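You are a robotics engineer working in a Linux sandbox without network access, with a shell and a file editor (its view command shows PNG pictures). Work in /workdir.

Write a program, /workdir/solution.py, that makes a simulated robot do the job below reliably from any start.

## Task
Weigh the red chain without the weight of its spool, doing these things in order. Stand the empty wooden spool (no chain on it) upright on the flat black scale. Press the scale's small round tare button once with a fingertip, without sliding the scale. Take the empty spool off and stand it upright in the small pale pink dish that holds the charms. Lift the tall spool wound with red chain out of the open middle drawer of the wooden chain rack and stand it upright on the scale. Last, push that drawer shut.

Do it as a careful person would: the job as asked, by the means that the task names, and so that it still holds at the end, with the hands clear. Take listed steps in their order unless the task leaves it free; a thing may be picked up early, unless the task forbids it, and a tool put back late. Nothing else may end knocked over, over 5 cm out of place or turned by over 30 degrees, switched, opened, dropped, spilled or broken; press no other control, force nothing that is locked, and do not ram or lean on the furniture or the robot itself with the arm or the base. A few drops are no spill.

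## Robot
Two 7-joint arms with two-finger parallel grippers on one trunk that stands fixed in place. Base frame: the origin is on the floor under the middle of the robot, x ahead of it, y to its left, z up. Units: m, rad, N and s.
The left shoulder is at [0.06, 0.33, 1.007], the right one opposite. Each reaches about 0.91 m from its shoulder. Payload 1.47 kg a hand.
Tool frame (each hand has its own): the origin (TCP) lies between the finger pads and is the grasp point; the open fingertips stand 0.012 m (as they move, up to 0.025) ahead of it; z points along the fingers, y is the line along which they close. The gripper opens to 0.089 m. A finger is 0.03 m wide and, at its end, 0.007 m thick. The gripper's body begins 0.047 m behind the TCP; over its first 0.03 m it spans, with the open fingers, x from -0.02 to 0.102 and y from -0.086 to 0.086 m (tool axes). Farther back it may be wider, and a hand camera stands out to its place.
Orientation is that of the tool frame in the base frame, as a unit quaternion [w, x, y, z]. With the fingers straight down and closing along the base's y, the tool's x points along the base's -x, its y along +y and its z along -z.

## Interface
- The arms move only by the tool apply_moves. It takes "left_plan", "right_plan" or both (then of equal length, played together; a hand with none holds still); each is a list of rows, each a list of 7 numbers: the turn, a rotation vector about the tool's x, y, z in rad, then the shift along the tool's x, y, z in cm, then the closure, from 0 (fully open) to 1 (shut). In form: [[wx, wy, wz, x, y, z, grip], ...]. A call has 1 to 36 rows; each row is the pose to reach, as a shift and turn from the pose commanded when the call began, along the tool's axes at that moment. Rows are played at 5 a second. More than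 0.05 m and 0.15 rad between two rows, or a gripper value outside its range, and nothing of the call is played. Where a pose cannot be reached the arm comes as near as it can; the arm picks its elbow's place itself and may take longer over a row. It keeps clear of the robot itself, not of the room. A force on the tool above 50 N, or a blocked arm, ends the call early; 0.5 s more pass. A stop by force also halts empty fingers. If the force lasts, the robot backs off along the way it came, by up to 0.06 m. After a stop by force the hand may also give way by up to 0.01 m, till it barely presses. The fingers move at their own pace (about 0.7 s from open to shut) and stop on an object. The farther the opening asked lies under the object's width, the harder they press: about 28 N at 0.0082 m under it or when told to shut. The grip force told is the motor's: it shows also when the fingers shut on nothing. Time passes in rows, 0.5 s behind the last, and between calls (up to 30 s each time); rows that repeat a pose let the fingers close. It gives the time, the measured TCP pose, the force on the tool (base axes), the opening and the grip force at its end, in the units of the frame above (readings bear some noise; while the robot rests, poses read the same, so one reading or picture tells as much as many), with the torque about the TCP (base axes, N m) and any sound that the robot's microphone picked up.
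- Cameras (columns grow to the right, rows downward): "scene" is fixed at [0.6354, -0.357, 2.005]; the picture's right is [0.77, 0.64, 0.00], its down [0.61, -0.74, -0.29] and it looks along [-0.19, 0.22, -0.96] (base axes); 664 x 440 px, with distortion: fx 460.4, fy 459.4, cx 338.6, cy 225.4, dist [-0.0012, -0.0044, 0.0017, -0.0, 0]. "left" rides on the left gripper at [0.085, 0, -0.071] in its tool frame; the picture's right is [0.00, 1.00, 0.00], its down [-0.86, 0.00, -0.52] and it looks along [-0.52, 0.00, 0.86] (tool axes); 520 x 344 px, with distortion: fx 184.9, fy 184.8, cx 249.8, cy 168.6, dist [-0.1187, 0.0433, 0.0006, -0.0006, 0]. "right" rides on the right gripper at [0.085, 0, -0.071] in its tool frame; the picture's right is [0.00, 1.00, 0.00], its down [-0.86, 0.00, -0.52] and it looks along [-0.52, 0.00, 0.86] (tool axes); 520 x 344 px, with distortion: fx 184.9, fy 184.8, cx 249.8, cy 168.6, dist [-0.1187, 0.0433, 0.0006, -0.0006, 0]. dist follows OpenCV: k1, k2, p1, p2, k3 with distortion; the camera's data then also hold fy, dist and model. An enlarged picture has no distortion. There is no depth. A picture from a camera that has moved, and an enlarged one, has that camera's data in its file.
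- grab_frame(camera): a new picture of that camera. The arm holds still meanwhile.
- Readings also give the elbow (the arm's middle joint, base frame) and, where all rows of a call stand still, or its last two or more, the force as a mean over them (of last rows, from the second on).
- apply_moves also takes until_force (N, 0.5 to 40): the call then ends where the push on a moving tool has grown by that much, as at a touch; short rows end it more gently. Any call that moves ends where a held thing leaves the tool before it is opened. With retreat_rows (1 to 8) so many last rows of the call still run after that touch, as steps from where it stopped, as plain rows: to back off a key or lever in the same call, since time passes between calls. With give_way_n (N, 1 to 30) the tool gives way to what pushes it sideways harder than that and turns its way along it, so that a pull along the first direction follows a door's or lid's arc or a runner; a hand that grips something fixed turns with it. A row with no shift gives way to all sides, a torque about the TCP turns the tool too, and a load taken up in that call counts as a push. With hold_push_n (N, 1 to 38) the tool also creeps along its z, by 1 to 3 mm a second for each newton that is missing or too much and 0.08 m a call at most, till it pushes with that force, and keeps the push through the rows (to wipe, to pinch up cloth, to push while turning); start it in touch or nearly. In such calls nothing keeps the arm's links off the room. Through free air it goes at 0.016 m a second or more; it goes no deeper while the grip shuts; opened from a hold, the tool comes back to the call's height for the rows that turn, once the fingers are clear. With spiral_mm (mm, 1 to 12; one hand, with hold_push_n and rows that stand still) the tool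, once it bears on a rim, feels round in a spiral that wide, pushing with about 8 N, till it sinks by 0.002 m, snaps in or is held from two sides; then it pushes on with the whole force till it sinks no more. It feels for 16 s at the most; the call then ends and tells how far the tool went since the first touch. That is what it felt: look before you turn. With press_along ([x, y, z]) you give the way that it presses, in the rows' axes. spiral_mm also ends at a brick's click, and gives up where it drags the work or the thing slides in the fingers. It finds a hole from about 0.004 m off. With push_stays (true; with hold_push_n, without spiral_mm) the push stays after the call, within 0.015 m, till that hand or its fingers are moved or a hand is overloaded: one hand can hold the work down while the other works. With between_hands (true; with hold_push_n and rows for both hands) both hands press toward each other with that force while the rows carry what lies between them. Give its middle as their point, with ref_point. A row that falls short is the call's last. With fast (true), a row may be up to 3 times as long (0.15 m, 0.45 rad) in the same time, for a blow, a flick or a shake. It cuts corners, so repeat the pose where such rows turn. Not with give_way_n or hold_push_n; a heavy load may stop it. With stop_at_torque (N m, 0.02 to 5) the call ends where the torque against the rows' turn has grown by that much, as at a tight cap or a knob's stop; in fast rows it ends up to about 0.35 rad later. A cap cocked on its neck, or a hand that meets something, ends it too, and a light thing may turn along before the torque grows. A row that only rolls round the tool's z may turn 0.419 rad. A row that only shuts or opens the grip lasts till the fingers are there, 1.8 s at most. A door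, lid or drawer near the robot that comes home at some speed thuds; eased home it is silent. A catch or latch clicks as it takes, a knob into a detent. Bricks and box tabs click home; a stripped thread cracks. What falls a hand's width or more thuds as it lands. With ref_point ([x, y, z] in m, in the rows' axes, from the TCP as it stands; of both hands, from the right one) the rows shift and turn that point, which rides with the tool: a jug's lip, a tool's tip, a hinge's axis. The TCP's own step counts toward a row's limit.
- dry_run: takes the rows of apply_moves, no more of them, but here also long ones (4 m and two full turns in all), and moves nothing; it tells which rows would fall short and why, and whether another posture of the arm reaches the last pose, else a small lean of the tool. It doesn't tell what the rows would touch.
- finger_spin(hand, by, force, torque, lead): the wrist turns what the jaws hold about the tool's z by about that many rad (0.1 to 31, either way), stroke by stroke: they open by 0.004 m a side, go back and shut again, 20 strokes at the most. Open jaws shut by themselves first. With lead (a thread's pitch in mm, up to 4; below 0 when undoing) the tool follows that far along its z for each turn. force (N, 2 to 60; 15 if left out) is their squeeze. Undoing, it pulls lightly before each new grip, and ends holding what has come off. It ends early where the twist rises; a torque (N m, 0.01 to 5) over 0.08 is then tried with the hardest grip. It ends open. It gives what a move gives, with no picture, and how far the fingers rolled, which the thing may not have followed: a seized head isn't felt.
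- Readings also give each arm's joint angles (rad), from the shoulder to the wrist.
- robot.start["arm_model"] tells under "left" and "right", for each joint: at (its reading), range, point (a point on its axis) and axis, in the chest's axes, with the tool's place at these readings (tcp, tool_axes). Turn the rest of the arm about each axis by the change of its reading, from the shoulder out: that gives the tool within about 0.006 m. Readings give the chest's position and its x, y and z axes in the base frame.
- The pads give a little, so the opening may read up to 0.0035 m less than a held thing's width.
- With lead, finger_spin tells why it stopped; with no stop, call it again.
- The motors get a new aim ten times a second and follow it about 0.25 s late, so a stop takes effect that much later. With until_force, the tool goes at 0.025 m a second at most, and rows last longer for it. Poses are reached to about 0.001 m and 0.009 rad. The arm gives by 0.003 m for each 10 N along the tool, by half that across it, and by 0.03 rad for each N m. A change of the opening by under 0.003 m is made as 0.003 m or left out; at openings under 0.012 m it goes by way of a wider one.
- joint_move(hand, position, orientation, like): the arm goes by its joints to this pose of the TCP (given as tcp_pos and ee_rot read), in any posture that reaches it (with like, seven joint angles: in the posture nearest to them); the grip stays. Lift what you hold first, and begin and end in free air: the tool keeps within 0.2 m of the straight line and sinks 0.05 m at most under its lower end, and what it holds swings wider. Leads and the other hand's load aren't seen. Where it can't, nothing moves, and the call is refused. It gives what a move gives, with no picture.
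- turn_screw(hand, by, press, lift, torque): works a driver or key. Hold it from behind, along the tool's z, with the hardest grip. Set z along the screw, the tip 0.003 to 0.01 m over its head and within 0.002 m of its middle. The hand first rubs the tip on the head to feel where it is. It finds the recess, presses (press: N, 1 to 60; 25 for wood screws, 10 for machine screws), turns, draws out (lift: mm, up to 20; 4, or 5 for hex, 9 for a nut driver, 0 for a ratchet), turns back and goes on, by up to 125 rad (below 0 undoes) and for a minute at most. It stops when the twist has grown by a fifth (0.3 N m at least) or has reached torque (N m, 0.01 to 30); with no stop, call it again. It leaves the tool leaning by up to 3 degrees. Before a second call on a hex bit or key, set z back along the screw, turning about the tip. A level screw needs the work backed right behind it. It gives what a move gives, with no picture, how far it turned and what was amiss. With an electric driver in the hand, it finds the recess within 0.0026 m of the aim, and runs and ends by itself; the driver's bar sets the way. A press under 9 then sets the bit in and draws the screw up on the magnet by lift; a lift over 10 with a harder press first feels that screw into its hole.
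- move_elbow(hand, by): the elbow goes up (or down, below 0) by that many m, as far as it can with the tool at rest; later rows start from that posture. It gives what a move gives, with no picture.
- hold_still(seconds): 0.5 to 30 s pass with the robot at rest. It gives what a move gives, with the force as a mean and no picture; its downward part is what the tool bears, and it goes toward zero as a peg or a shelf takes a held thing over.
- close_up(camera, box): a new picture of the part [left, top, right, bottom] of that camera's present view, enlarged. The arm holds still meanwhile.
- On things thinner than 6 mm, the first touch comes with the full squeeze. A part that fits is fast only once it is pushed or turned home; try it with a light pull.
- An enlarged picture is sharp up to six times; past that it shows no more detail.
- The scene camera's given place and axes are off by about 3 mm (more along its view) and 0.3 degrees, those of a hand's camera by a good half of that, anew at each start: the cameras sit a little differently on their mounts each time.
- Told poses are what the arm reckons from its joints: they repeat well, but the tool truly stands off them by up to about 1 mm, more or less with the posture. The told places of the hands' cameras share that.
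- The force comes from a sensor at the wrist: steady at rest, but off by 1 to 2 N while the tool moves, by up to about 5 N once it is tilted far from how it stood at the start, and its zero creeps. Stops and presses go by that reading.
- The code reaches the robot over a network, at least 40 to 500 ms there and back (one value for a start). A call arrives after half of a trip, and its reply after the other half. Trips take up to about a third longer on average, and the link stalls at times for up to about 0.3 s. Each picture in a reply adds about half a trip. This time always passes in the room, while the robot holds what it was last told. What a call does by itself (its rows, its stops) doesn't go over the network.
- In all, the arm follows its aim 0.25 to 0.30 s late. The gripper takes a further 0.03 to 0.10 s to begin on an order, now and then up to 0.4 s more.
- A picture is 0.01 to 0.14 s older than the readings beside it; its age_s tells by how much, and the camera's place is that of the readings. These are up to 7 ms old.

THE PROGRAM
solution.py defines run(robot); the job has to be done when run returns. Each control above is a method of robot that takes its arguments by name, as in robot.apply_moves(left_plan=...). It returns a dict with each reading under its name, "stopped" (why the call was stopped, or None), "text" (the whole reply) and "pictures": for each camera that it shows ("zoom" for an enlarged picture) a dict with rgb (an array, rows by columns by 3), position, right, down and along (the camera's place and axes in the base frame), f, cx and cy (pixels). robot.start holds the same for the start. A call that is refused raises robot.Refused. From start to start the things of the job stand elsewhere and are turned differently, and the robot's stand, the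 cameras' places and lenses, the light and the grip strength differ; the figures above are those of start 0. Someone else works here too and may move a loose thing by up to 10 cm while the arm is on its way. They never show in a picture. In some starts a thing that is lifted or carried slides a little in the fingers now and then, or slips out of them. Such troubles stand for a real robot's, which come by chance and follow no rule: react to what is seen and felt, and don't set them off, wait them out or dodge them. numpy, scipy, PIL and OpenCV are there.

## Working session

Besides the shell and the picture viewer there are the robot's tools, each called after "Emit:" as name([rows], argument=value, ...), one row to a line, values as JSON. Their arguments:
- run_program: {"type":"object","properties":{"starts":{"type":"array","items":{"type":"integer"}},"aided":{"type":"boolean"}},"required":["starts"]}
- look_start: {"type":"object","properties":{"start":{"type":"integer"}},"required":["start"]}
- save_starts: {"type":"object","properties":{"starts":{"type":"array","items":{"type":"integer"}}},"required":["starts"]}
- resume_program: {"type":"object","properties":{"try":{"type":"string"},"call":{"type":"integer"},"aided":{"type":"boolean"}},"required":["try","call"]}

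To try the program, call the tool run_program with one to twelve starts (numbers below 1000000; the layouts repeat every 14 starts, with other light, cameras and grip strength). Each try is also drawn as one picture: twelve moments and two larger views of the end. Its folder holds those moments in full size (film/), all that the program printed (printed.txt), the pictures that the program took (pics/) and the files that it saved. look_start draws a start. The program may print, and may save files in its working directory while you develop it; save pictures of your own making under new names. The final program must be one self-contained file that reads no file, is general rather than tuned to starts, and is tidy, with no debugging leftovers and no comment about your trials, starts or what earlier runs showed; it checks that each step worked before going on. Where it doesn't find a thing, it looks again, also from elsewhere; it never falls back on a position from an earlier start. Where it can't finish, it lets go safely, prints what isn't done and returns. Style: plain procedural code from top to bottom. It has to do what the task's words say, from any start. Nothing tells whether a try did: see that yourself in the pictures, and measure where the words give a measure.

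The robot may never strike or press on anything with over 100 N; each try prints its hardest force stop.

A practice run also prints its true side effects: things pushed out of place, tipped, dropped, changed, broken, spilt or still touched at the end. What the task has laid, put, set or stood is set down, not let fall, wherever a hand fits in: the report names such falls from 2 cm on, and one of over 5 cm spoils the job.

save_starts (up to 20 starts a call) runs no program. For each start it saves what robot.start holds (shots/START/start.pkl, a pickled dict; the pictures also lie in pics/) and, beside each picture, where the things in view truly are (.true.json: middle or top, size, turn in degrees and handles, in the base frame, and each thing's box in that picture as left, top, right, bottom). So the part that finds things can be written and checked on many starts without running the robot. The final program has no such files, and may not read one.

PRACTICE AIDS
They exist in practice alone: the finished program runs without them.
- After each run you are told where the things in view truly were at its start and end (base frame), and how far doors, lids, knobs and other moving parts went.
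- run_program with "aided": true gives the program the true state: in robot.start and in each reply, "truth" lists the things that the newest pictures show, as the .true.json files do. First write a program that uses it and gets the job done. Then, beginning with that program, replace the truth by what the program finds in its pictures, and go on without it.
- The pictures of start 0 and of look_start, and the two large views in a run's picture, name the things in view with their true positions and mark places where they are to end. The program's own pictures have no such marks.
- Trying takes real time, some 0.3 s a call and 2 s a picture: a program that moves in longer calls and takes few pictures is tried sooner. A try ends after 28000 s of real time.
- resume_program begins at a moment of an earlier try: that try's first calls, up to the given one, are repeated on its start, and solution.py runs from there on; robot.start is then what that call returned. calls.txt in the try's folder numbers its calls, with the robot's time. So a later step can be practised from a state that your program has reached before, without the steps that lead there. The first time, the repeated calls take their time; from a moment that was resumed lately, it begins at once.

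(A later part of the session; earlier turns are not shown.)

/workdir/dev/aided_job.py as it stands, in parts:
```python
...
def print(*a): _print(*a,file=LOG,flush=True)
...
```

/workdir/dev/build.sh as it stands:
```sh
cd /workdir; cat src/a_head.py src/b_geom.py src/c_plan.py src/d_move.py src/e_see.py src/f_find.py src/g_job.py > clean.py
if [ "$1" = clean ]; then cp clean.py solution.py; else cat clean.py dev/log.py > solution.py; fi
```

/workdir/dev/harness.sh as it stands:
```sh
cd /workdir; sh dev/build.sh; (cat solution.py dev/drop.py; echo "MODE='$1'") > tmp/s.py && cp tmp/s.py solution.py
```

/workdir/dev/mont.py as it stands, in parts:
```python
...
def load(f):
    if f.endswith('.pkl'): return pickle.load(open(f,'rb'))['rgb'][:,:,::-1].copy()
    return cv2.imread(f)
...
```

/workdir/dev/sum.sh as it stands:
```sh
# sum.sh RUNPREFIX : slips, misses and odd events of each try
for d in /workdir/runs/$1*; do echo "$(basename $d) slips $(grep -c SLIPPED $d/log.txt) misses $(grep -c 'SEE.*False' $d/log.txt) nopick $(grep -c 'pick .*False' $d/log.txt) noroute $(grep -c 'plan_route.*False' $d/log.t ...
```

Emit:
run_program(starts=[240,241,242,243,244,245,246,247,248,249,250,251])

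```text
start 240: the program ran to its end; ended at 243 s after 103 calls; force stops 0; side effects: none; picture: runs/037_start240/film.png
truly, at the start (base frame, m): empty spool middle [0.59, -0.421, 0.962], turned -18.0 degrees; bench scale pan top [0.715, -0.158, 0.958], turned 10.0 degrees; bench scale tare button middle [0.787, -0.251, 0.959], slid to -0.0 (shut 0.0, open 0.002); charm dish top [0.732, -0.433, 0.944], turned -27.0 degrees; red enamel chain spool middle [0.696, 0.102, 1.109], turned -90.0 degrees; middle chain drawer middle [0.671, 0.159, 1.106], slid to 0.125 (shut 0.0, open 0.125); bench scale middle [0.718, -0.176, 0.949], turned 10.0 degrees; blue enamel chain middle [0.629, 0.075, 1.124]; green bead chain middle [0.629, 0.055, 1.123]; red enamel chain middle [0.63, 0.095, 1.125]; rainbow enamel chain middle [0.63, 0.115, 1.127]; green enamel chain middle [0.63, 0.154, 1.126]; gold figaro chain middle [0.63, 0.173, 1.125]; gold rolo chain middle [0.629, 0.193, 1.124]; gold wheat chain middle [0.63, 0.215, 1.127]; gold ring chain middle [0.63, 0.253, 1.125]
truly, at the end (base frame, m): empty spool middle [0.734, -0.431, 0.968], turned 16.0 degrees; bench scale pan top [0.715, -0.158, 0.958], turned 10.0 degrees; bench scale tare button middle [0.787, -0.251, 0.959], slid to -0.0 (shut 0.0, open 0.002); charm dish top [0.732, -0.433, 0.944], turned -27.0 degrees; red enamel chain spool middle [0.688, -0.163, 0.987], turned -129.0 degrees; middle chain drawer middle [0.796, 0.159, 1.106], slid to 0.0 (shut 0.0, open 0.125); bench scale middle [0.718, -0.176, 0.949], turned 10.0 degrees
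truly, parts that move: bench scale tare button slides from 0 (shut) to 2 (open) mm: -0 at the start, -0 to -0 on the way, -0 at the end; middle chain drawer slides from 0 (shut) to 125 (open) mm: 125 at the start, -0 to 125 on the way, 0 at the end
Done.

start 241: the program ran to its end; ended at 208 s after 99 calls; force stops 0; side effects: none; picture: runs/037_start241/film.png
truly, at the start (base frame, m): empty spool middle [0.497, -0.336, 0.962], turned -172.0 degrees; bench scale pan top [0.594, 0.042, 0.958], turned 81.0 degrees; bench scale tare button middle [0.706, 0.079, 0.959], slid to -0.0 (shut 0.0, open 0.002); charm dish top [0.857, -0.156, 0.944], turned 33.0 degrees; red enamel chain spool middle [0.596, 0.352, 1.109], turned -90.0 degrees; middle chain drawer middle [0.571, 0.409, 1.106], slid to 0.125 (shut 0.0, open 0.125); bench scale middle [0.612, 0.039, 0.949], turned 81.0 degrees; garnet bead chain middle [0.529, 0.246, 1.124]; pink bead chain middle [0.53, 0.286, 1.124]; green bead chain middle [0.529, 0.305, 1.123]; blue enamel chain middle [0.529, 0.325, 1.124]; red enamel chain middle [0.53, 0.345, 1.125]; rainbow enamel chain middle [0.53, 0.365, 1.127]; green enamel chain middle [0.53, 0.404, 1.126]; gold figaro chain middle [0.53, 0.423, 1.125]; large gold paperclip chain middle [0.69, 0.249, 1.248]
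truly, at the end (base frame, m): empty spool middle [0.86, -0.156, 0.968], turned -171.0 degrees; bench scale pan top [0.594, 0.042, 0.958], turned 81.0 degrees; bench scale tare button middle [0.706, 0.079, 0.959], slid to -0.0 (shut 0.0, open 0.002); charm dish top [0.857, -0.156, 0.944], turned 33.0 degrees; red enamel chain spool middle [0.594, 0.042, 0.987], turned -119.0 degrees; middle chain drawer middle [0.696, 0.409, 1.106], slid to -0.0 (shut 0.0, open 0.125); bench scale middle [0.612, 0.039, 0.949], turned 81.0 degrees; gold wheat chain middle [0.655, 0.465, 1.127]; gold ring chain middle [0.655, 0.503, 1.125]; gold figaro chain middle [0.655, 0.423, 1.125]; double gold curb chain middle [0.655, 0.564, 1.128]; double gold cable chain middle [0.687, 0.466, 1.232]; gold oval chain middle [0.688, 0.506, 1.239]; white marquise chain middle [0.689, 0.486, 1.245]; double paperclip chain middle [0.689, 0.447, 1.246]; two-tone chain middle [0.69, 0.526, 1.248]
truly, parts that move: bench scale tare button slides from 0 (shut) to 2 (open) mm: -0 at the start, -0 to -0 on the way, -0 at the end; middle chain drawer slides from 0 (shut) to 125 (open) mm: 125 at the start, -0 to 125 on the way, -0 at the end
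Done.

start 242: the program ran to its end; ended at 187 s after 104 calls; force stops 0; side effects: none; picture: runs/037_start242/film.png
truly, at the start (base frame, m): empty spool middle [0.712, -0.081, 0.962], turned -15.0 degrees; bench scale pan top [0.6, 0.328, 0.958], turned -132.0 degrees; bench scale tare button middle [0.486, 0.356, 0.959], slid to -0.0 (shut 0.0, open 0.002); charm dish top [0.637, 0.053, 0.944], turned 133.0 degrees; red enamel chain spool middle [0.385, 0.529, 1.109], turned -45.0 degrees; middle chain drawer middle [0.326, 0.552, 1.106], slid to 0.125 (shut 0.0, open 0.125); bench scale middle [0.587, 0.34, 0.949], turned -132.0 degrees; pink bead chain middle [0.384, 0.435, 1.124]; green bead chain middle [0.37, 0.449, 1.123]; blue enamel chain middle [0.356, 0.463, 1.124]; turquoise bead chain middle [0.398, 0.422, 1.125]; red enamel chain middle [0.343, 0.477, 1.125]; garnet bead chain middle [0.412, 0.407, 1.124]; rainbow enamel chain middle [0.329, 0.491, 1.127]; gold paperclip chain middle [0.314, 0.506, 1.127]; green enamel chain middle [0.301, 0.519, 1.126]
truly, at the end (base frame, m): empty spool middle [0.638, 0.054, 0.968], turned 50.0 degrees; bench scale pan top [0.6, 0.328, 0.958], turned -132.0 degrees; bench scale tare button middle [0.486, 0.356, 0.959], slid to -0.0 (shut 0.0, open 0.002); charm dish top [0.637, 0.053, 0.944], turned 133.0 degrees; red enamel chain spool middle [0.602, 0.328, 0.987], turned -51.0 degrees; middle chain drawer middle [0.415, 0.64, 1.106], slid to 0.0 (shut 0.0, open 0.125); bench scale middle [0.587, 0.34, 0.949], turned -132.0 degrees; gold heart chain middle [0.412, 0.633, 1.244]; gold disc chain middle [0.425, 0.62, 1.248]; long oval chain middle [0.438, 0.607, 1.245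]; gold twist chain middle [0.398, 0.648, 1.246]; green enamel chain middle [0.39, 0.607, 1.126]; chunky paperclip chain middle [0.454, 0.592, 1.248]; double paperclip chain middle [0.383, 0.662, 1.246]; rainbow enamel chain middle [0.417, 0.58, 1.127]; gold figaro chain middle [0.376, 0.621, 1.125]
truly, parts that move: bench scale tare button slides from 0 (shut) to 2 (open) mm: -0 at the start, -0 to -0 on the way, -0 at the end; middle chain drawer slides from 0 (shut) to 125 (open) mm: 125 at the start, -0 to 125 on the way, 0 at the end
Done.

start 243: the program ran to its end; ended at 186 s after 100 calls; force stops 0; side effects: none; picture: runs/037_start243/film.png
truly, at the start (base frame, m): empty spool middle [0.499, -0.332, 0.962], turned 133.0 degrees; bench scale pan top [0.765, -0.054, 0.958], turned -36.0 degrees; bench scale tare button middle [0.747, -0.17, 0.959], slid to -0.0 (shut 0.0, open 0.002); charm dish top [0.804, -0.286, 0.944], turned -26.0 degrees; red enamel chain spool middle [0.596, 0.252, 1.109], turned -90.0 degrees; middle chain drawer middle [0.571, 0.309, 1.106], slid to 0.125 (shut 0.0, open 0.125); bench scale middle [0.754, -0.068, 0.949], turned -36.0 degrees; green bead chain middle [0.529, 0.205, 1.123]; blue enamel chain middle [0.529, 0.225, 1.124]; red enamel chain middle [0.53, 0.245, 1.125]; rainbow enamel chain middle [0.53, 0.265, 1.127]; green enamel chain middle [0.53, 0.304, 1.126]; gold figaro chain middle [0.53, 0.323, 1.125]; gold rolo chain middle [0.53, 0.343, 1.124]; gold wheat chain middle [0.53, 0.365, 1.127]; gold cable chain middle [0.53, 0.383, 1.126]
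truly, at the end (base frame, m): empty spool middle [0.807, -0.284, 0.968], turned 107.0 degrees; bench scale pan top [0.765, -0.054, 0.958], turned -36.0 degrees; bench scale tare button middle [0.747, -0.17, 0.959], slid to -0.0 (shut 0.0, open 0.002); charm dish top [0.804, -0.286, 0.944], turned -26.0 degrees; red enamel chain spool middle [0.741, -0.055, 0.987], turned -100.0 degrees; middle chain drawer middle [0.696, 0.309, 1.106], slid to -0.0 (shut 0.0, open 0.125); bench scale middle [0.754, -0.068, 0.949], turned -36.0 degrees; gold ring chain middle [0.655, 0.403, 1.125]; gold wheat chain middle [0.655, 0.365, 1.127]; gold rolo chain middle [0.655, 0.343, 1.124]; gold figaro chain middle [0.655, 0.323, 1.125]; green enamel chain middle [0.655, 0.304, 1.126]; gold heart chain middle [0.689, 0.306, 1.244]; rainbow enamel chain middle [0.655, 0.265, 1.127]
truly, parts that move: bench scale tare button slides from 0 (shut) to 2 (open) mm: -0 at the start, -0 to -0 on the way, -0 at the end; middle chain drawer slides from 0 (shut) to 125 (open) mm: 125 at the start, -0 to 125 on the way, -0 at the end
Done.

start 244: the program ran to its end; ended at 208 s after 101 calls; force stops 0; side effects: none; picture: runs/037_start244/film.png
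truly, at the start (base frame, m): empty spool middle [0.488, -0.265, 0.962], turned -140.0 degrees; bench scale pan top [0.782, 0.121, 0.958], turned -61.0 degrees; bench scale tare button middle [0.718, 0.022, 0.959], slid to -0.0 (shut 0.0, open 0.002); charm dish top [0.834, -0.125, 0.944], turned 99.0 degrees; red enamel chain spool middle [0.646, 0.402, 1.109], turned -90.0 degrees; middle chain drawer middle [0.621, 0.459, 1.106], slid to 0.125 (shut 0.0, open 0.125); bench scale middle [0.766, 0.112, 0.949], turned -61.0 degrees; green bead chain middle [0.579, 0.355, 1.123]; blue enamel chain middle [0.579, 0.375, 1.124]; red enamel chain middle [0.58, 0.395, 1.125]; rainbow enamel chain middle [0.58, 0.415, 1.127]
truly, at the end (base frame, m): empty spool middle [0.836, -0.125, 0.968], turned -107.0 degrees; bench scale pan top [0.782, 0.121, 0.958], turned -61.0 degrees; bench scale tare button middle [0.718, 0.022, 0.959], slid to -0.0 (shut 0.0, open 0.002); charm dish top [0.834, -0.125, 0.944], turned 99.0 degrees; red enamel chain spool middle [0.783, 0.119, 0.987], turned -107.0 degrees; middle chain drawer middle [0.746, 0.459, 1.106], slid to -0.0 (shut 0.0, open 0.125); bench scale middle [0.766, 0.112, 0.949], turned -61.0 degrees
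truly, parts that move: bench scale tare button slides from 0 (shut) to 2 (open) mm: -0 at the start, -0 to -0 on the way, -0 at the end; middle chain drawer slides from 0 (shut) to 125 (open) mm: 125 at the start, -0 to 125 on the way, -0 at the end; bottom chain drawer slides from 0 (shut) to 125 (open) mm: 0 at the start, 0 to 0 on the way, 0 at the end
Done.

start 245: the program ran to its end; ended at 206 s after 98 calls; force stops 0; side effects: none; picture: runs/037_start245/film.png
truly, at the start (base frame, m): empty spool middle [0.481, -0.198, 0.962], turned -154.0 degrees; bench scale pan top [0.783, 0.088, 0.958], turned -81.0 degrees; bench scale tare button middle [0.689, 0.017, 0.959], slid to -0.0 (shut 0.0, open 0.002); charm dish top [0.67, -0.17, 0.944], turned -115.0 degrees; red enamel chain spool middle [0.596, 0.352, 1.109], turned -90.0 degrees; middle chain drawer middle [0.571, 0.409, 1.106], slid to 0.125 (shut 0.0, open 0.125); bench scale middle [0.765, 0.085, 0.949], turned -81.0 degrees; garnet bead chain middle [0.529, 0.246, 1.124]; turquoise bead chain middle [0.53, 0.267, 1.125]; pink bead chain middle [0.53, 0.286, 1.124]; green bead chain middle [0.529, 0.305, 1.123]; blue enamel chain middle [0.529, 0.325, 1.124]; red enamel chain middle [0.53, 0.345, 1.125]; rainbow enamel chain middle [0.53, 0.365, 1.127]; green enamel chain middle [0.53, 0.404, 1.126]; gold figaro chain middle [0.53, 0.423, 1.125]
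truly, at the end (base frame, m): empty spool middle [0.673, -0.172, 0.968], turned -63.0 degrees; bench scale pan top [0.783, 0.088, 0.958], turned -81.0 degrees; bench scale tare button middle [0.689, 0.017, 0.959], slid to -0.0 (shut 0.0, open 0.002); charm dish top [0.67, -0.17, 0.944], turned -115.0 degrees; red enamel chain spool middle [0.757, 0.088, 0.987], turned -89.0 degrees; middle chain drawer middle [0.696, 0.409, 1.106], slid to -0.0 (shut 0.0, open 0.125); bench scale middle [0.765, 0.085, 0.949], turned -81.0 degrees; gold cable chain middle [0.655, 0.483, 1.126]; gold ring chain middle [0.655, 0.503, 1.125]; gold wheat chain middle [0.655, 0.465, 1.127]; gold bar chain middle [0.655, 0.522, 1.124]; gold rolo chain middle [0.655, 0.443, 1.124]; fine gold chain middle [0.655, 0.544, 1.124]; gold figaro chain middle [0.655, 0.423, 1.125]; double gold curb chain middle [0.655, 0.564, 1.128]; green enamel chain middle [0.655, 0.404, 1.126]
truly, parts that move: bench scale tare button slides from 0 (shut) to 2 (open) mm: -0 at the start, -0 to -0 on the way, -0 at the end; middle chain drawer slides from 0 (shut) to 125 (open) mm: 125 at the start, -0 to 125 on the way, -0 at the end
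Done.

start 246: the program ran to its end; ended at 212 s after 101 calls; force stops 0; side effects: none; picture: runs/037_start246/film.png
truly, at the start (base frame, m): empty spool middle [0.754, 0.056, 0.962], turned -143.0 degrees; bench scale pan top [0.6, 0.387, 0.958], turned 49.0 degrees; bench scale tare button middle [0.714, 0.36, 0.959], slid to -0.0 (shut 0.0, open 0.002); charm dish top [0.862, 0.339, 0.944], turned 51.0 degrees; red enamel chain spool middle [0.42, 0.564, 1.109], turned -45.0 degrees; middle chain drawer middle [0.362, 0.587, 1.106], slid to 0.125 (shut 0.0, open 0.125); bench scale middle [0.613, 0.375, 0.949], turned 49.0 degrees; green bead chain middle [0.406, 0.484, 1.123]; blue enamel chain middle [0.392, 0.498, 1.124]; pink bead chain middle [0.42, 0.47, 1.124]; red enamel chain middle [0.378, 0.512, 1.125]; turquoise bead chain middle [0.433, 0.457, 1.125]; rainbow enamel chain middle [0.364, 0.527, 1.127]; garnet bead chain middle [0.448, 0.442, 1.124]; gold paperclip chain middle [0.35, 0.541, 1.127]; green enamel chain middle [0.337, 0.554, 1.126]
truly, at the end (base frame, m): empty spool middle [0.863, 0.342, 0.968], turned -77.0 degrees; bench scale pan top [0.6, 0.387, 0.958], turned 49.0 degrees; bench scale tare button middle [0.714, 0.36, 0.959], slid to -0.0 (shut 0.0, open 0.002); charm dish top [0.862, 0.339, 0.944], turned 51.0 degrees; red enamel chain spool middle [0.6, 0.387, 0.987], turned -44.0 degrees; middle chain drawer middle [0.45, 0.675, 1.106], slid to -0.0 (shut 0.0, open 0.125); bench scale middle [0.613, 0.375, 0.949], turned 49.0 degrees; green enamel chain middle [0.425, 0.642, 1.126]; gold heart chain middle [0.447, 0.668, 1.244]; gold figaro chain middle [0.411, 0.656, 1.125]; gold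 disc chain middle [0.461, 0.656, 1.248]; long oval chain middle [0.474, 0.642, 1.245]; gold twist chain middle [0.433, 0.683, 1.246]; red enamel chain middle [0.467, 0.601, 1.125]; gold rolo chain middle [0.397, 0.67, 1.124]; chunky paperclip chain middle [0.49, 0.627, 1.248]
truly, parts that move: bench scale tare button slides from 0 (shut) to 2 (open) mm: -0 at the start, -0 to -0 on the way, -0 at the end; middle chain drawer slides from 0 (shut) to 125 (open) mm: 125 at the start, -0 to 125 on the way, -0 at the end
Done.

start 247: the program ran to its end; ended at 192 s after 100 calls; force stops 0; side effects: none; picture: runs/037_start247/film.png
truly, at the start (base frame, m): empty spool middle [0.654, -0.044, 0.962], turned 90.0 degrees; bench scale pan top [0.684, 0.313, 0.958], turned 19.0 degrees; bench scale tare button middle [0.77, 0.233, 0.959], slid to -0.0 (shut 0.0, open 0.002); charm dish top [0.814, -0.073, 0.944], turned 16.0 degrees; red enamel chain spool middle [0.385, 0.458, 1.109], turned -45.0 degrees; middle chain drawer middle [0.326, 0.481, 1.106], slid to 0.125 (shut 0.0, open 0.125); bench scale middle [0.69, 0.296, 0.949], turned 19.0 degrees; pink bead chain middle [0.384, 0.365, 1.124]; turquoise bead chain middle [0.398, 0.352, 1.125]; green bead chain middle [0.37, 0.378, 1.123]; blue enamel chain middle [0.356, 0.392, 1.124]; garnet bead chain middle [0.412, 0.337, 1.124]; red enamel chain middle [0.343, 0.406, 1.125]; rainbow enamel chain middle [0.329, 0.421, 1.127]; gold paperclip chain middle [0.314, 0.435, 1.127]; green enamel chain middle [0.301, 0.448, 1.126]
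truly, at the end (base frame, m): empty spool middle [0.817, -0.07, 0.968], turned 160.0 degrees; bench scale pan top [0.684, 0.313, 0.958], turned 19.0 degrees; bench scale tare button middle [0.77, 0.233, 0.959], slid to -0.0 (shut 0.0, open 0.002); charm dish top [0.814, -0.073, 0.944], turned 16.0 degrees; red enamel chain spool middle [0.683, 0.313, 0.987], turned -31.0 degrees; middle chain drawer middle [0.415, 0.569, 1.106], slid to 0.0 (shut 0.0, open 0.125); bench scale middle [0.69, 0.296, 0.949], turned 19.0 degrees; double paperclip chain middle [0.383, 0.591, 1.246]; double gold cable chain middle [0.368, 0.603, 1.232]; gold twist chain middle [0.398, 0.577, 1.246]; gold heart chain middle [0.412, 0.562, 1.244]; white marquise chain middle [0.355, 0.619, 1.245]; gold oval chain middle [0.34, 0.632, 1.239]; long oval chain middle [0.439, 0.536, 1.245]; gold wheat chain middle [0.346, 0.58, 1.127]; two-tone chain middle [0.328, 0.648, 1.248]
truly, parts that move: bench scale tare button slides from 0 (shut) to 2 (open) mm: -0 at the start, -0 to -0 on the way, -0 at the end; middle chain drawer slides from 0 (shut) to 125 (open) mm: 125 at the start, -0 to 125 on the way, 0 at the end
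Done.

start 248: the program ran to its end; ended at 189 s after 102 calls; force stops 0; side effects: none; picture: runs/037_start248/film.png
truly, at the start (base frame, m): empty spool middle [0.791, 0.048, 0.962], turned -65.0 degrees; bench scale pan top [0.667, 0.33, 0.958], turned -126.0 degrees; bench scale tare button middle [0.551, 0.346, 0.959], slid to -0.0 (shut 0.0, open 0.002); charm dish top [0.714, -0.031, 0.944], turned 75.0 degrees; red enamel chain spool middle [0.42, 0.494, 1.109], turned -45.0 degrees; middle chain drawer middle [0.362, 0.516, 1.106], slid to 0.125 (shut 0.0, open 0.125); bench scale middle [0.653, 0.34, 0.949], turned -126.0 degrees; pink bead chain middle [0.42, 0.4, 1.124]; green bead chain middle [0.405, 0.414, 1.123]; turquoise bead chain middle [0.433, 0.387, 1.125]; blue enamel chain middle [0.392, 0.428, 1.124]; red enamel chain middle [0.378, 0.442, 1.125]; garnet bead chain middle [0.447, 0.372, 1.124]; rainbow enamel chain middle [0.364, 0.456, 1.127]; gold paperclip chain middle [0.35, 0.471, 1.127]; green enamel chain middle [0.337, 0.484, 1.126]
truly, at the end (base frame, m): empty spool middle [0.717, -0.03, 0.968], turned -39.0 degrees; bench scale pan top [0.667, 0.33, 0.958], turned -126.0 degrees; bench scale tare button middle [0.551, 0.346, 0.959], slid to -0.0 (shut 0.0, open 0.002); charm dish top [0.714, -0.031, 0.944], turned 75.0 degrees; red enamel chain spool middle [0.667, 0.33, 0.987], turned -30.0 degrees; middle chain drawer middle [0.45, 0.605, 1.106], slid to 0.0 (shut 0.0, open 0.125); bench scale middle [0.653, 0.34, 0.949], turned -126.0 degrees; double gold cable chain middle [0.403, 0.639, 1.232]; double paperclip chain middle [0.419, 0.627, 1.246]; gold twist chain middle [0.433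, 0.612, 1.246]; gold heart chain middle [0.447, 0.598, 1.244]; white marquise chain middle [0.391, 0.654, 1.245]; gold rolo chain middle [0.397, 0.599, 1.124]; gold wheat chain middle [0.382, 0.615, 1.127]; gold figaro chain middle [0.411, 0.585, 1.125]; gold oval chain middle [0.376, 0.668, 1.239]
truly, parts that move: bench scale tare button slides from 0 (shut) to 2 (open) mm: -0 at the start, -0 to -0 on the way, -0 at the end; middle chain drawer slides from 0 (shut) to 125 (open) mm: 125 at the start, -0 to 125 on the way, 0 at the end
Done.

start 249: the program ran to its end; ended at 194 s after 102 calls; force stops 0; side effects: none; picture: runs/037_start249/film.png
truly, at the start (base frame, m): empty spool middle [0.44, -0.47, 0.962], turned 60.0 degrees; bench scale pan top [0.604, -0.192, 0.958], turned 87.0 degrees; bench scale tare button middle [0.71, -0.142, 0.959], slid to -0.0 (shut 0.0, open 0.002); charm dish top [0.734, -0.43, 0.944], turned 159.0 degrees; red enamel chain spool middle [0.546, 0.102, 1.109], turned -90.0 degrees; middle chain drawer middle [0.521, 0.159, 1.106], slid to 0.125 (shut 0.0, open 0.125); bench scale middle [0.622, -0.193, 0.949], turned 87.0 degrees; green bead chain middle [0.479, 0.055, 1.123]; blue enamel chain middle [0.479, 0.075, 1.124]; red enamel chain middle [0.48, 0.095, 1.125]; rainbow enamel chain middle [0.48, 0.115, 1.127]; green enamel chain middle [0.48, 0.154, 1.126]; gold figaro chain middle [0.48, 0.173, 1.125]; gold rolo chain middle [0.479, 0.193, 1.124]; gold wheat chain middle [0.48, 0.215, 1.127]; rose gold heart chain middle [0.64, 0.018, 1.251]
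truly, at the end (base frame, m): empty spool middle [0.734, -0.427, 0.968], turned 146.0 degrees; bench scale pan top [0.604, -0.192, 0.958], turned 87.0 degrees; bench scale tare button middle [0.71, -0.142, 0.959], slid to -0.0 (shut 0.0, open 0.002); charm dish top [0.734, -0.43, 0.944], turned 159.0 degrees; red enamel chain spool middle [0.605, -0.191, 0.987], turned -76.0 degrees; middle chain drawer middle [0.646, 0.159, 1.106], slid to 0.0001 (shut 0.0, open 0.125); bench scale middle [0.622, -0.193, 0.949], turned 87.0 degrees; posy of silk roses middle [0.563, 0.501, 1.121], turned -90.0 degrees; white glass pot middle [0.547, 0.5, 1.072], turned -90.0 degrees; double gold curb chain middle [0.605, 0.314, 1.128]; bunch of artificial tulips middle [0.675, 0.476, 1.208], turned -90.0 degrees; fine gold chain middle [0.604, 0.294, 1.124]; gold ring chain middle [0.605, 0.254, 1.125]; pine riser box middle [0.625, 0.493, 0.984], turned -90.0 degrees; gold cable chain middle [0.605, 0.233, 1.126]; cream vase middle [0.693, 0.503, 1.127], turned -70.0 degrees
truly, parts that move: bench scale tare button slides from 0 (shut) to 2 (open) mm: -0 at the start, -0 to -0 on the way, -0 at the end; middle chain drawer slides from 0 (shut) to 125 (open) mm: 125 at the start, -0 to 125 on the way, 0.1 at the end
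Done.

start 250: the program ran to its end; ended at 252 s after 134 calls; force stops 0; side effects: none; picture: runs/037_start250/film.png
truly, at the start (base frame, m): empty spool middle [0.461, -0.319, 0.962], turned -114.0 degrees; bench scale pan top [0.79, -0.086, 0.958], turned 177.0 degrees; bench scale tare button middle [0.741, 0.021, 0.959], slid to -0.0 (shut 0.0, open 0.002); charm dish top [0.449, -0.21, 0.944], turned -63.0 degrees; red enamel chain spool middle [0.596, 0.352, 1.109], turned -90.0 degrees; middle chain drawer middle [0.571, 0.409, 1.106], slid to 0.125 (shut 0.0, open 0.125); bench scale middle [0.791, -0.068, 0.949], turned 177.0 degrees; green bead chain middle [0.529, 0.305, 1.123]; blue enamel chain middle [0.529, 0.325, 1.124]; red enamel chain middle [0.53, 0.345, 1.125]; rainbow enamel chain middle [0.53, 0.365, 1.127]; green enamel chain middle [0.53, 0.404, 1.126]; gold flower charm middle [0.435, -0.209, 0.945], turned 177.0 degrees; charm dish middle [0.449, -0.21, 0.952], turned -63.0 degrees; gold figaro chain middle [0.53, 0.423, 1.125]; gold rolo chain middle [0.529, 0.443, 1.124]
truly, at the end (base frame, m): empty spool middle [0.451, -0.208, 0.968], turned -78.0 degrees; bench scale pan top [0.79, -0.086, 0.958], turned 177.0 degrees; bench scale tare button middle [0.741, 0.021, 0.959], slid to -0.0 (shut 0.0, open 0.002); charm dish top [0.449, -0.21, 0.944], turned -63.0 degrees; red enamel chain spool middle [0.76, -0.083, 0.987], turned -89.0 degrees; middle chain drawer middle [0.696, 0.409, 1.106], slid to -0.0 (shut 0.0, open 0.125); bench scale middle [0.791, -0.068, 0.949], turned 177.0 degrees; posy of silk roses middle [0.613, 0.751, 1.121], turned -90.0 degrees; charm dish middle [0.449,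 -0.21, 0.952], turned -63.0 degrees; white glass pot middle [0.597, 0.75, 1.072], turned -90.0 degrees
truly, parts that move: bench scale tare button slides from 0 (shut) to 2 (open) mm: -0 at the start, -0 to -0 on the way, -0 at the end; middle chain drawer slides from 0 (shut) to 125 (open) mm: 125 at the start, -0 to 125 on the way, -0 at the end; bottom chain drawer slides from 0 (shut) to 125 (open) mm: 0 at the start, 0 to 0 on the way, 0 at the end; top chain drawer slides from 0 (shut) to 125 (open) mm: 0 at the start, 0 to 0 on the way, 0 at the end
Done.

start 251: the program ran to its end; ended at 238 s after 116 calls; force stops 0; side effects: none; picture: runs/037_start251/film.png
truly, at the start (base frame, m): empty spool middle [0.463, -0.441, 0.962], turned 137.0 degrees; bench scale pan top [0.743, -0.172, 0.958], turned -16.0 degrees; bench scale tare button middle [0.767, -0.287, 0.959], slid to -0.0 (shut 0.0, open 0.002); charm dish top [0.688, -0.408, 0.944], turned -97.0 degrees; red enamel chain spool middle [0.646, 0.102, 1.109], turned -90.0 degrees; middle chain drawer middle [0.621, 0.159, 1.106], slid to 0.125 (shut 0.0, open 0.125); bench scale middle [0.738, -0.189, 0.949], turned -16.0 degrees; green bead chain middle [0.579, 0.055, 1.123]; blue enamel chain middle [0.579, 0.075, 1.124]; red enamel chain middle [0.58, 0.095, 1.125]; rainbow enamel chain middle [0.58, 0.115, 1.127]; green enamel chain middle [0.58, 0.154, 1.126]; gold figaro chain middle [0.58, 0.173, 1.125]; gold rolo chain middle [0.579, 0.193, 1.124]; gold wheat chain middle [0.58, 0.215, 1.127]; green enamel chain spool middle [0.646, 0.171, 1.102], turned -90.0 degrees
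truly, at the end (base frame, m): empty spool middle [0.689, -0.407, 0.968], turned 143.0 degrees; bench scale pan top [0.743, -0.172, 0.958], turned -16.0 degrees; bench scale tare button middle [0.767, -0.287, 0.959], slid to -0.0 (shut 0.0, open 0.002); charm dish top [0.688, -0.408, 0.944], turned -97.0 degrees; red enamel chain spool middle [0.743, -0.172, 0.987], turned -81.0 degrees; middle chain drawer middle [0.746, 0.159, 1.106], slid to 0.0 (shut 0.0, open 0.125); bench scale middle [0.738, -0.189, 0.949], turned -16.0 degrees; posy of silk roses middle [0.663, 0.501, 1.121], turned -90.0 degrees; white glass pot middle [0.647, 0.5, 1.072], turned -90.0 degrees
truly, parts that move: bench scale tare button slides from 0 (shut) to 2 (open) mm: -0 at the start, -0 to -0 on the way, -0 at the end; middle chain drawer slides from 0 (shut) to 125 (open) mm: 125 at the start, -0 to 125 on the way, 0 at the end; bottom chain drawer slides from 0 (shut) to 125 (open) mm: 0 at the start, 0 to 0 on the way, 0 at the end
Done.
```

```bash
cd /workdir; sh dev/sum.sh 037; grep -h ELBOW runs/037_*/log.txt | grep -oE "tool moved [0-9.]+ [0-9.]+s [A-Za-z]+" | sort -k3 -n | tail -3
```

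```text
037_start240 slips 0 misses 0 nopick 0 noroute 0 clicks 2 thud 0 moved 0  Done.
037_start241 slips 0 misses 0 nopick 0 noroute 0 clicks 2 thud 0 moved 1  Done.
037_start242 slips 0 misses 0 nopick 0 noroute 0 clicks 2 thud 0 moved 1  Done.
037_start243 slips 0 misses 0 nopick 0 noroute 0 clicks 2 thud 0 moved 0  Done.
037_start244 slips 0 misses 0 nopick 0 noroute 0 clicks 2 thud 0 moved 0  Done.
037_start245 slips 0 misses 0 nopick 0 noroute 0 clicks 2 thud 0 moved 0  Done.
037_start246 slips 0 misses 0 nopick 0 noroute 0 clicks 2 thud 0 moved 0  Done.
037_start247 slips 0 misses 0 nopick 0 noroute 0 clicks 2 thud 0 moved 0  Done.
037_start248 slips 0 misses 0 nopick 0 noroute 0 clicks 2 thud 0 moved 0  Done.
037_start249 slips 0 misses 0 nopick 0 noroute 0 clicks 2 thud 0 moved 0  Done.
037_start250 slips 0 misses 2 nopick 0 noroute 0 clicks 2 thud 0 moved 1  Done.
037_start251 slips 0 misses 0 nopick 0 noroute 0 clicks 2 thud 0 moved 0  Done.
tool moved 1.5 1.5s None
tool moved 1.6 1.7s None
tool moved 1.7 1.8s None
```

```bash
cd /workdir; python3 - <<'E'
import json,glob
f=sorted(glob.glob('shots/0/pics/*scene*.true.json'))[0]
d=json.load(open(f)); L=d if isinstance(d,list) else d.get('things',d)
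for t in (L if isinstance(L,list) else []):
    if 'scale' in t['name']: print(t)
E
grep -B3 -A3 CLICK runs/037_start250/log.txt | cut -c1-170 | head -9; grep -E "SEE.*False" -B3 -A3 runs/037_start250/log.txt | cut -c1-170
```

```text
{'name': 'bench scale pan', 'top': [0.685, -0.162, 0.958], 'size': [0.146, 0.14], 'yaw': 91.0}
{'name': 'bench scale tare button', 'centre': [0.788, -0.106, 0.959], 'handles': [[0.788, -0.106, 0.961]], 'moves': 'slides', 'axis': [0.0, 0.0, -1.0], 'now': -0.0, 'shut_open': [0.0, 0.002], 'box': [459, 317, 468, 325]}
{'name': 'bench scale', 'centre': [0.703, -0.162, 0.949], 'size': [0.17, 0.22, 0.018], 'yaw': 91.0, 'tilt': 0, 'foot_top_z': [0.94, 0.958], 'box': [359, 260, 476, 376]}
 53   78.0 plan_press [] ('right', array([0.739, 0.022, 0.988, 0.215, 0.698]), np.float64(2.26)) 0.2s
 55   78.0 shows_zero ['right'] False 1.5s
 57   83.5    move r 10 [0.739 0.022 0.995 0.213 0.696] miss 1.2 F [-0.8 -0.5  0.2] w 0.0   
 58   88.3    move r 18 [0.738 0.021 1.006 0.214 0.7  ] miss 6.5 F [-0.6 -0.3 -0.5] w 0.0  CLICK 
 59   90.3    move r 7 [0.709 0.016 1.049 0.213 0.702] miss 1.6 F [-0.7 -0.4 -0.3] w 0.0   
 60   92.2 plan_grip ['empty', 'dish'] ('right', array([ 0.778, -0.082,  1.   ,  0.071,  0.698]), 0.048, np.float64(1.8)) 0.2s
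 61   94.0 plan_route ['right'] True 0.6s
--
123  223.6 plan_route ['right'] True 0.4s
 15   22.2       fit right 8 profile 0.28 0.25
 16   22.2       fit right 9 face 0.31 0.24
 16   22.2       fit right 9 profile 0.39 0.34
 16   22.2 SEE right empty False pics 6-9 [ 0.461 -0.31   0.961  0.     0.   ] shift 0  
 18   22.2       fit scene 11 face 0.59 0.40
 18   22.2       fit scene 11 profile 0.29 0.27
 19   22.2       fit scene 12 face 0.23 0.21
--
 22   22.2       fit scene 15 profile 0.29 0.24
 23   22.2       fit scene 16 face 0.30 0.17
 23   22.2       fit scene 16 profile 0.39 0.35
 23   22.2 SEE scene empty False pics 10-16 [ 0.461 -0.31   0.961  0.     0.   ] shift 0  
 23   22.2 plan_route ['right'] True 2.5s
 24   29.4    move r 15 [ 0.281 -0.485  1.247 -0.615  0.432] miss 1.7 F [0.3 0.  0. ] w 0.048   
 26   29.4       fit scene 18 face 0.82 0.50
```

```bash
cd /workdir; sh dev/harness.sh empty; tail -3 solution.py
```

```text
    except Stuck as e: print('Stuck',e)
    except Exception: log(traceback.format_exc()); raise
MODE='empty'
```

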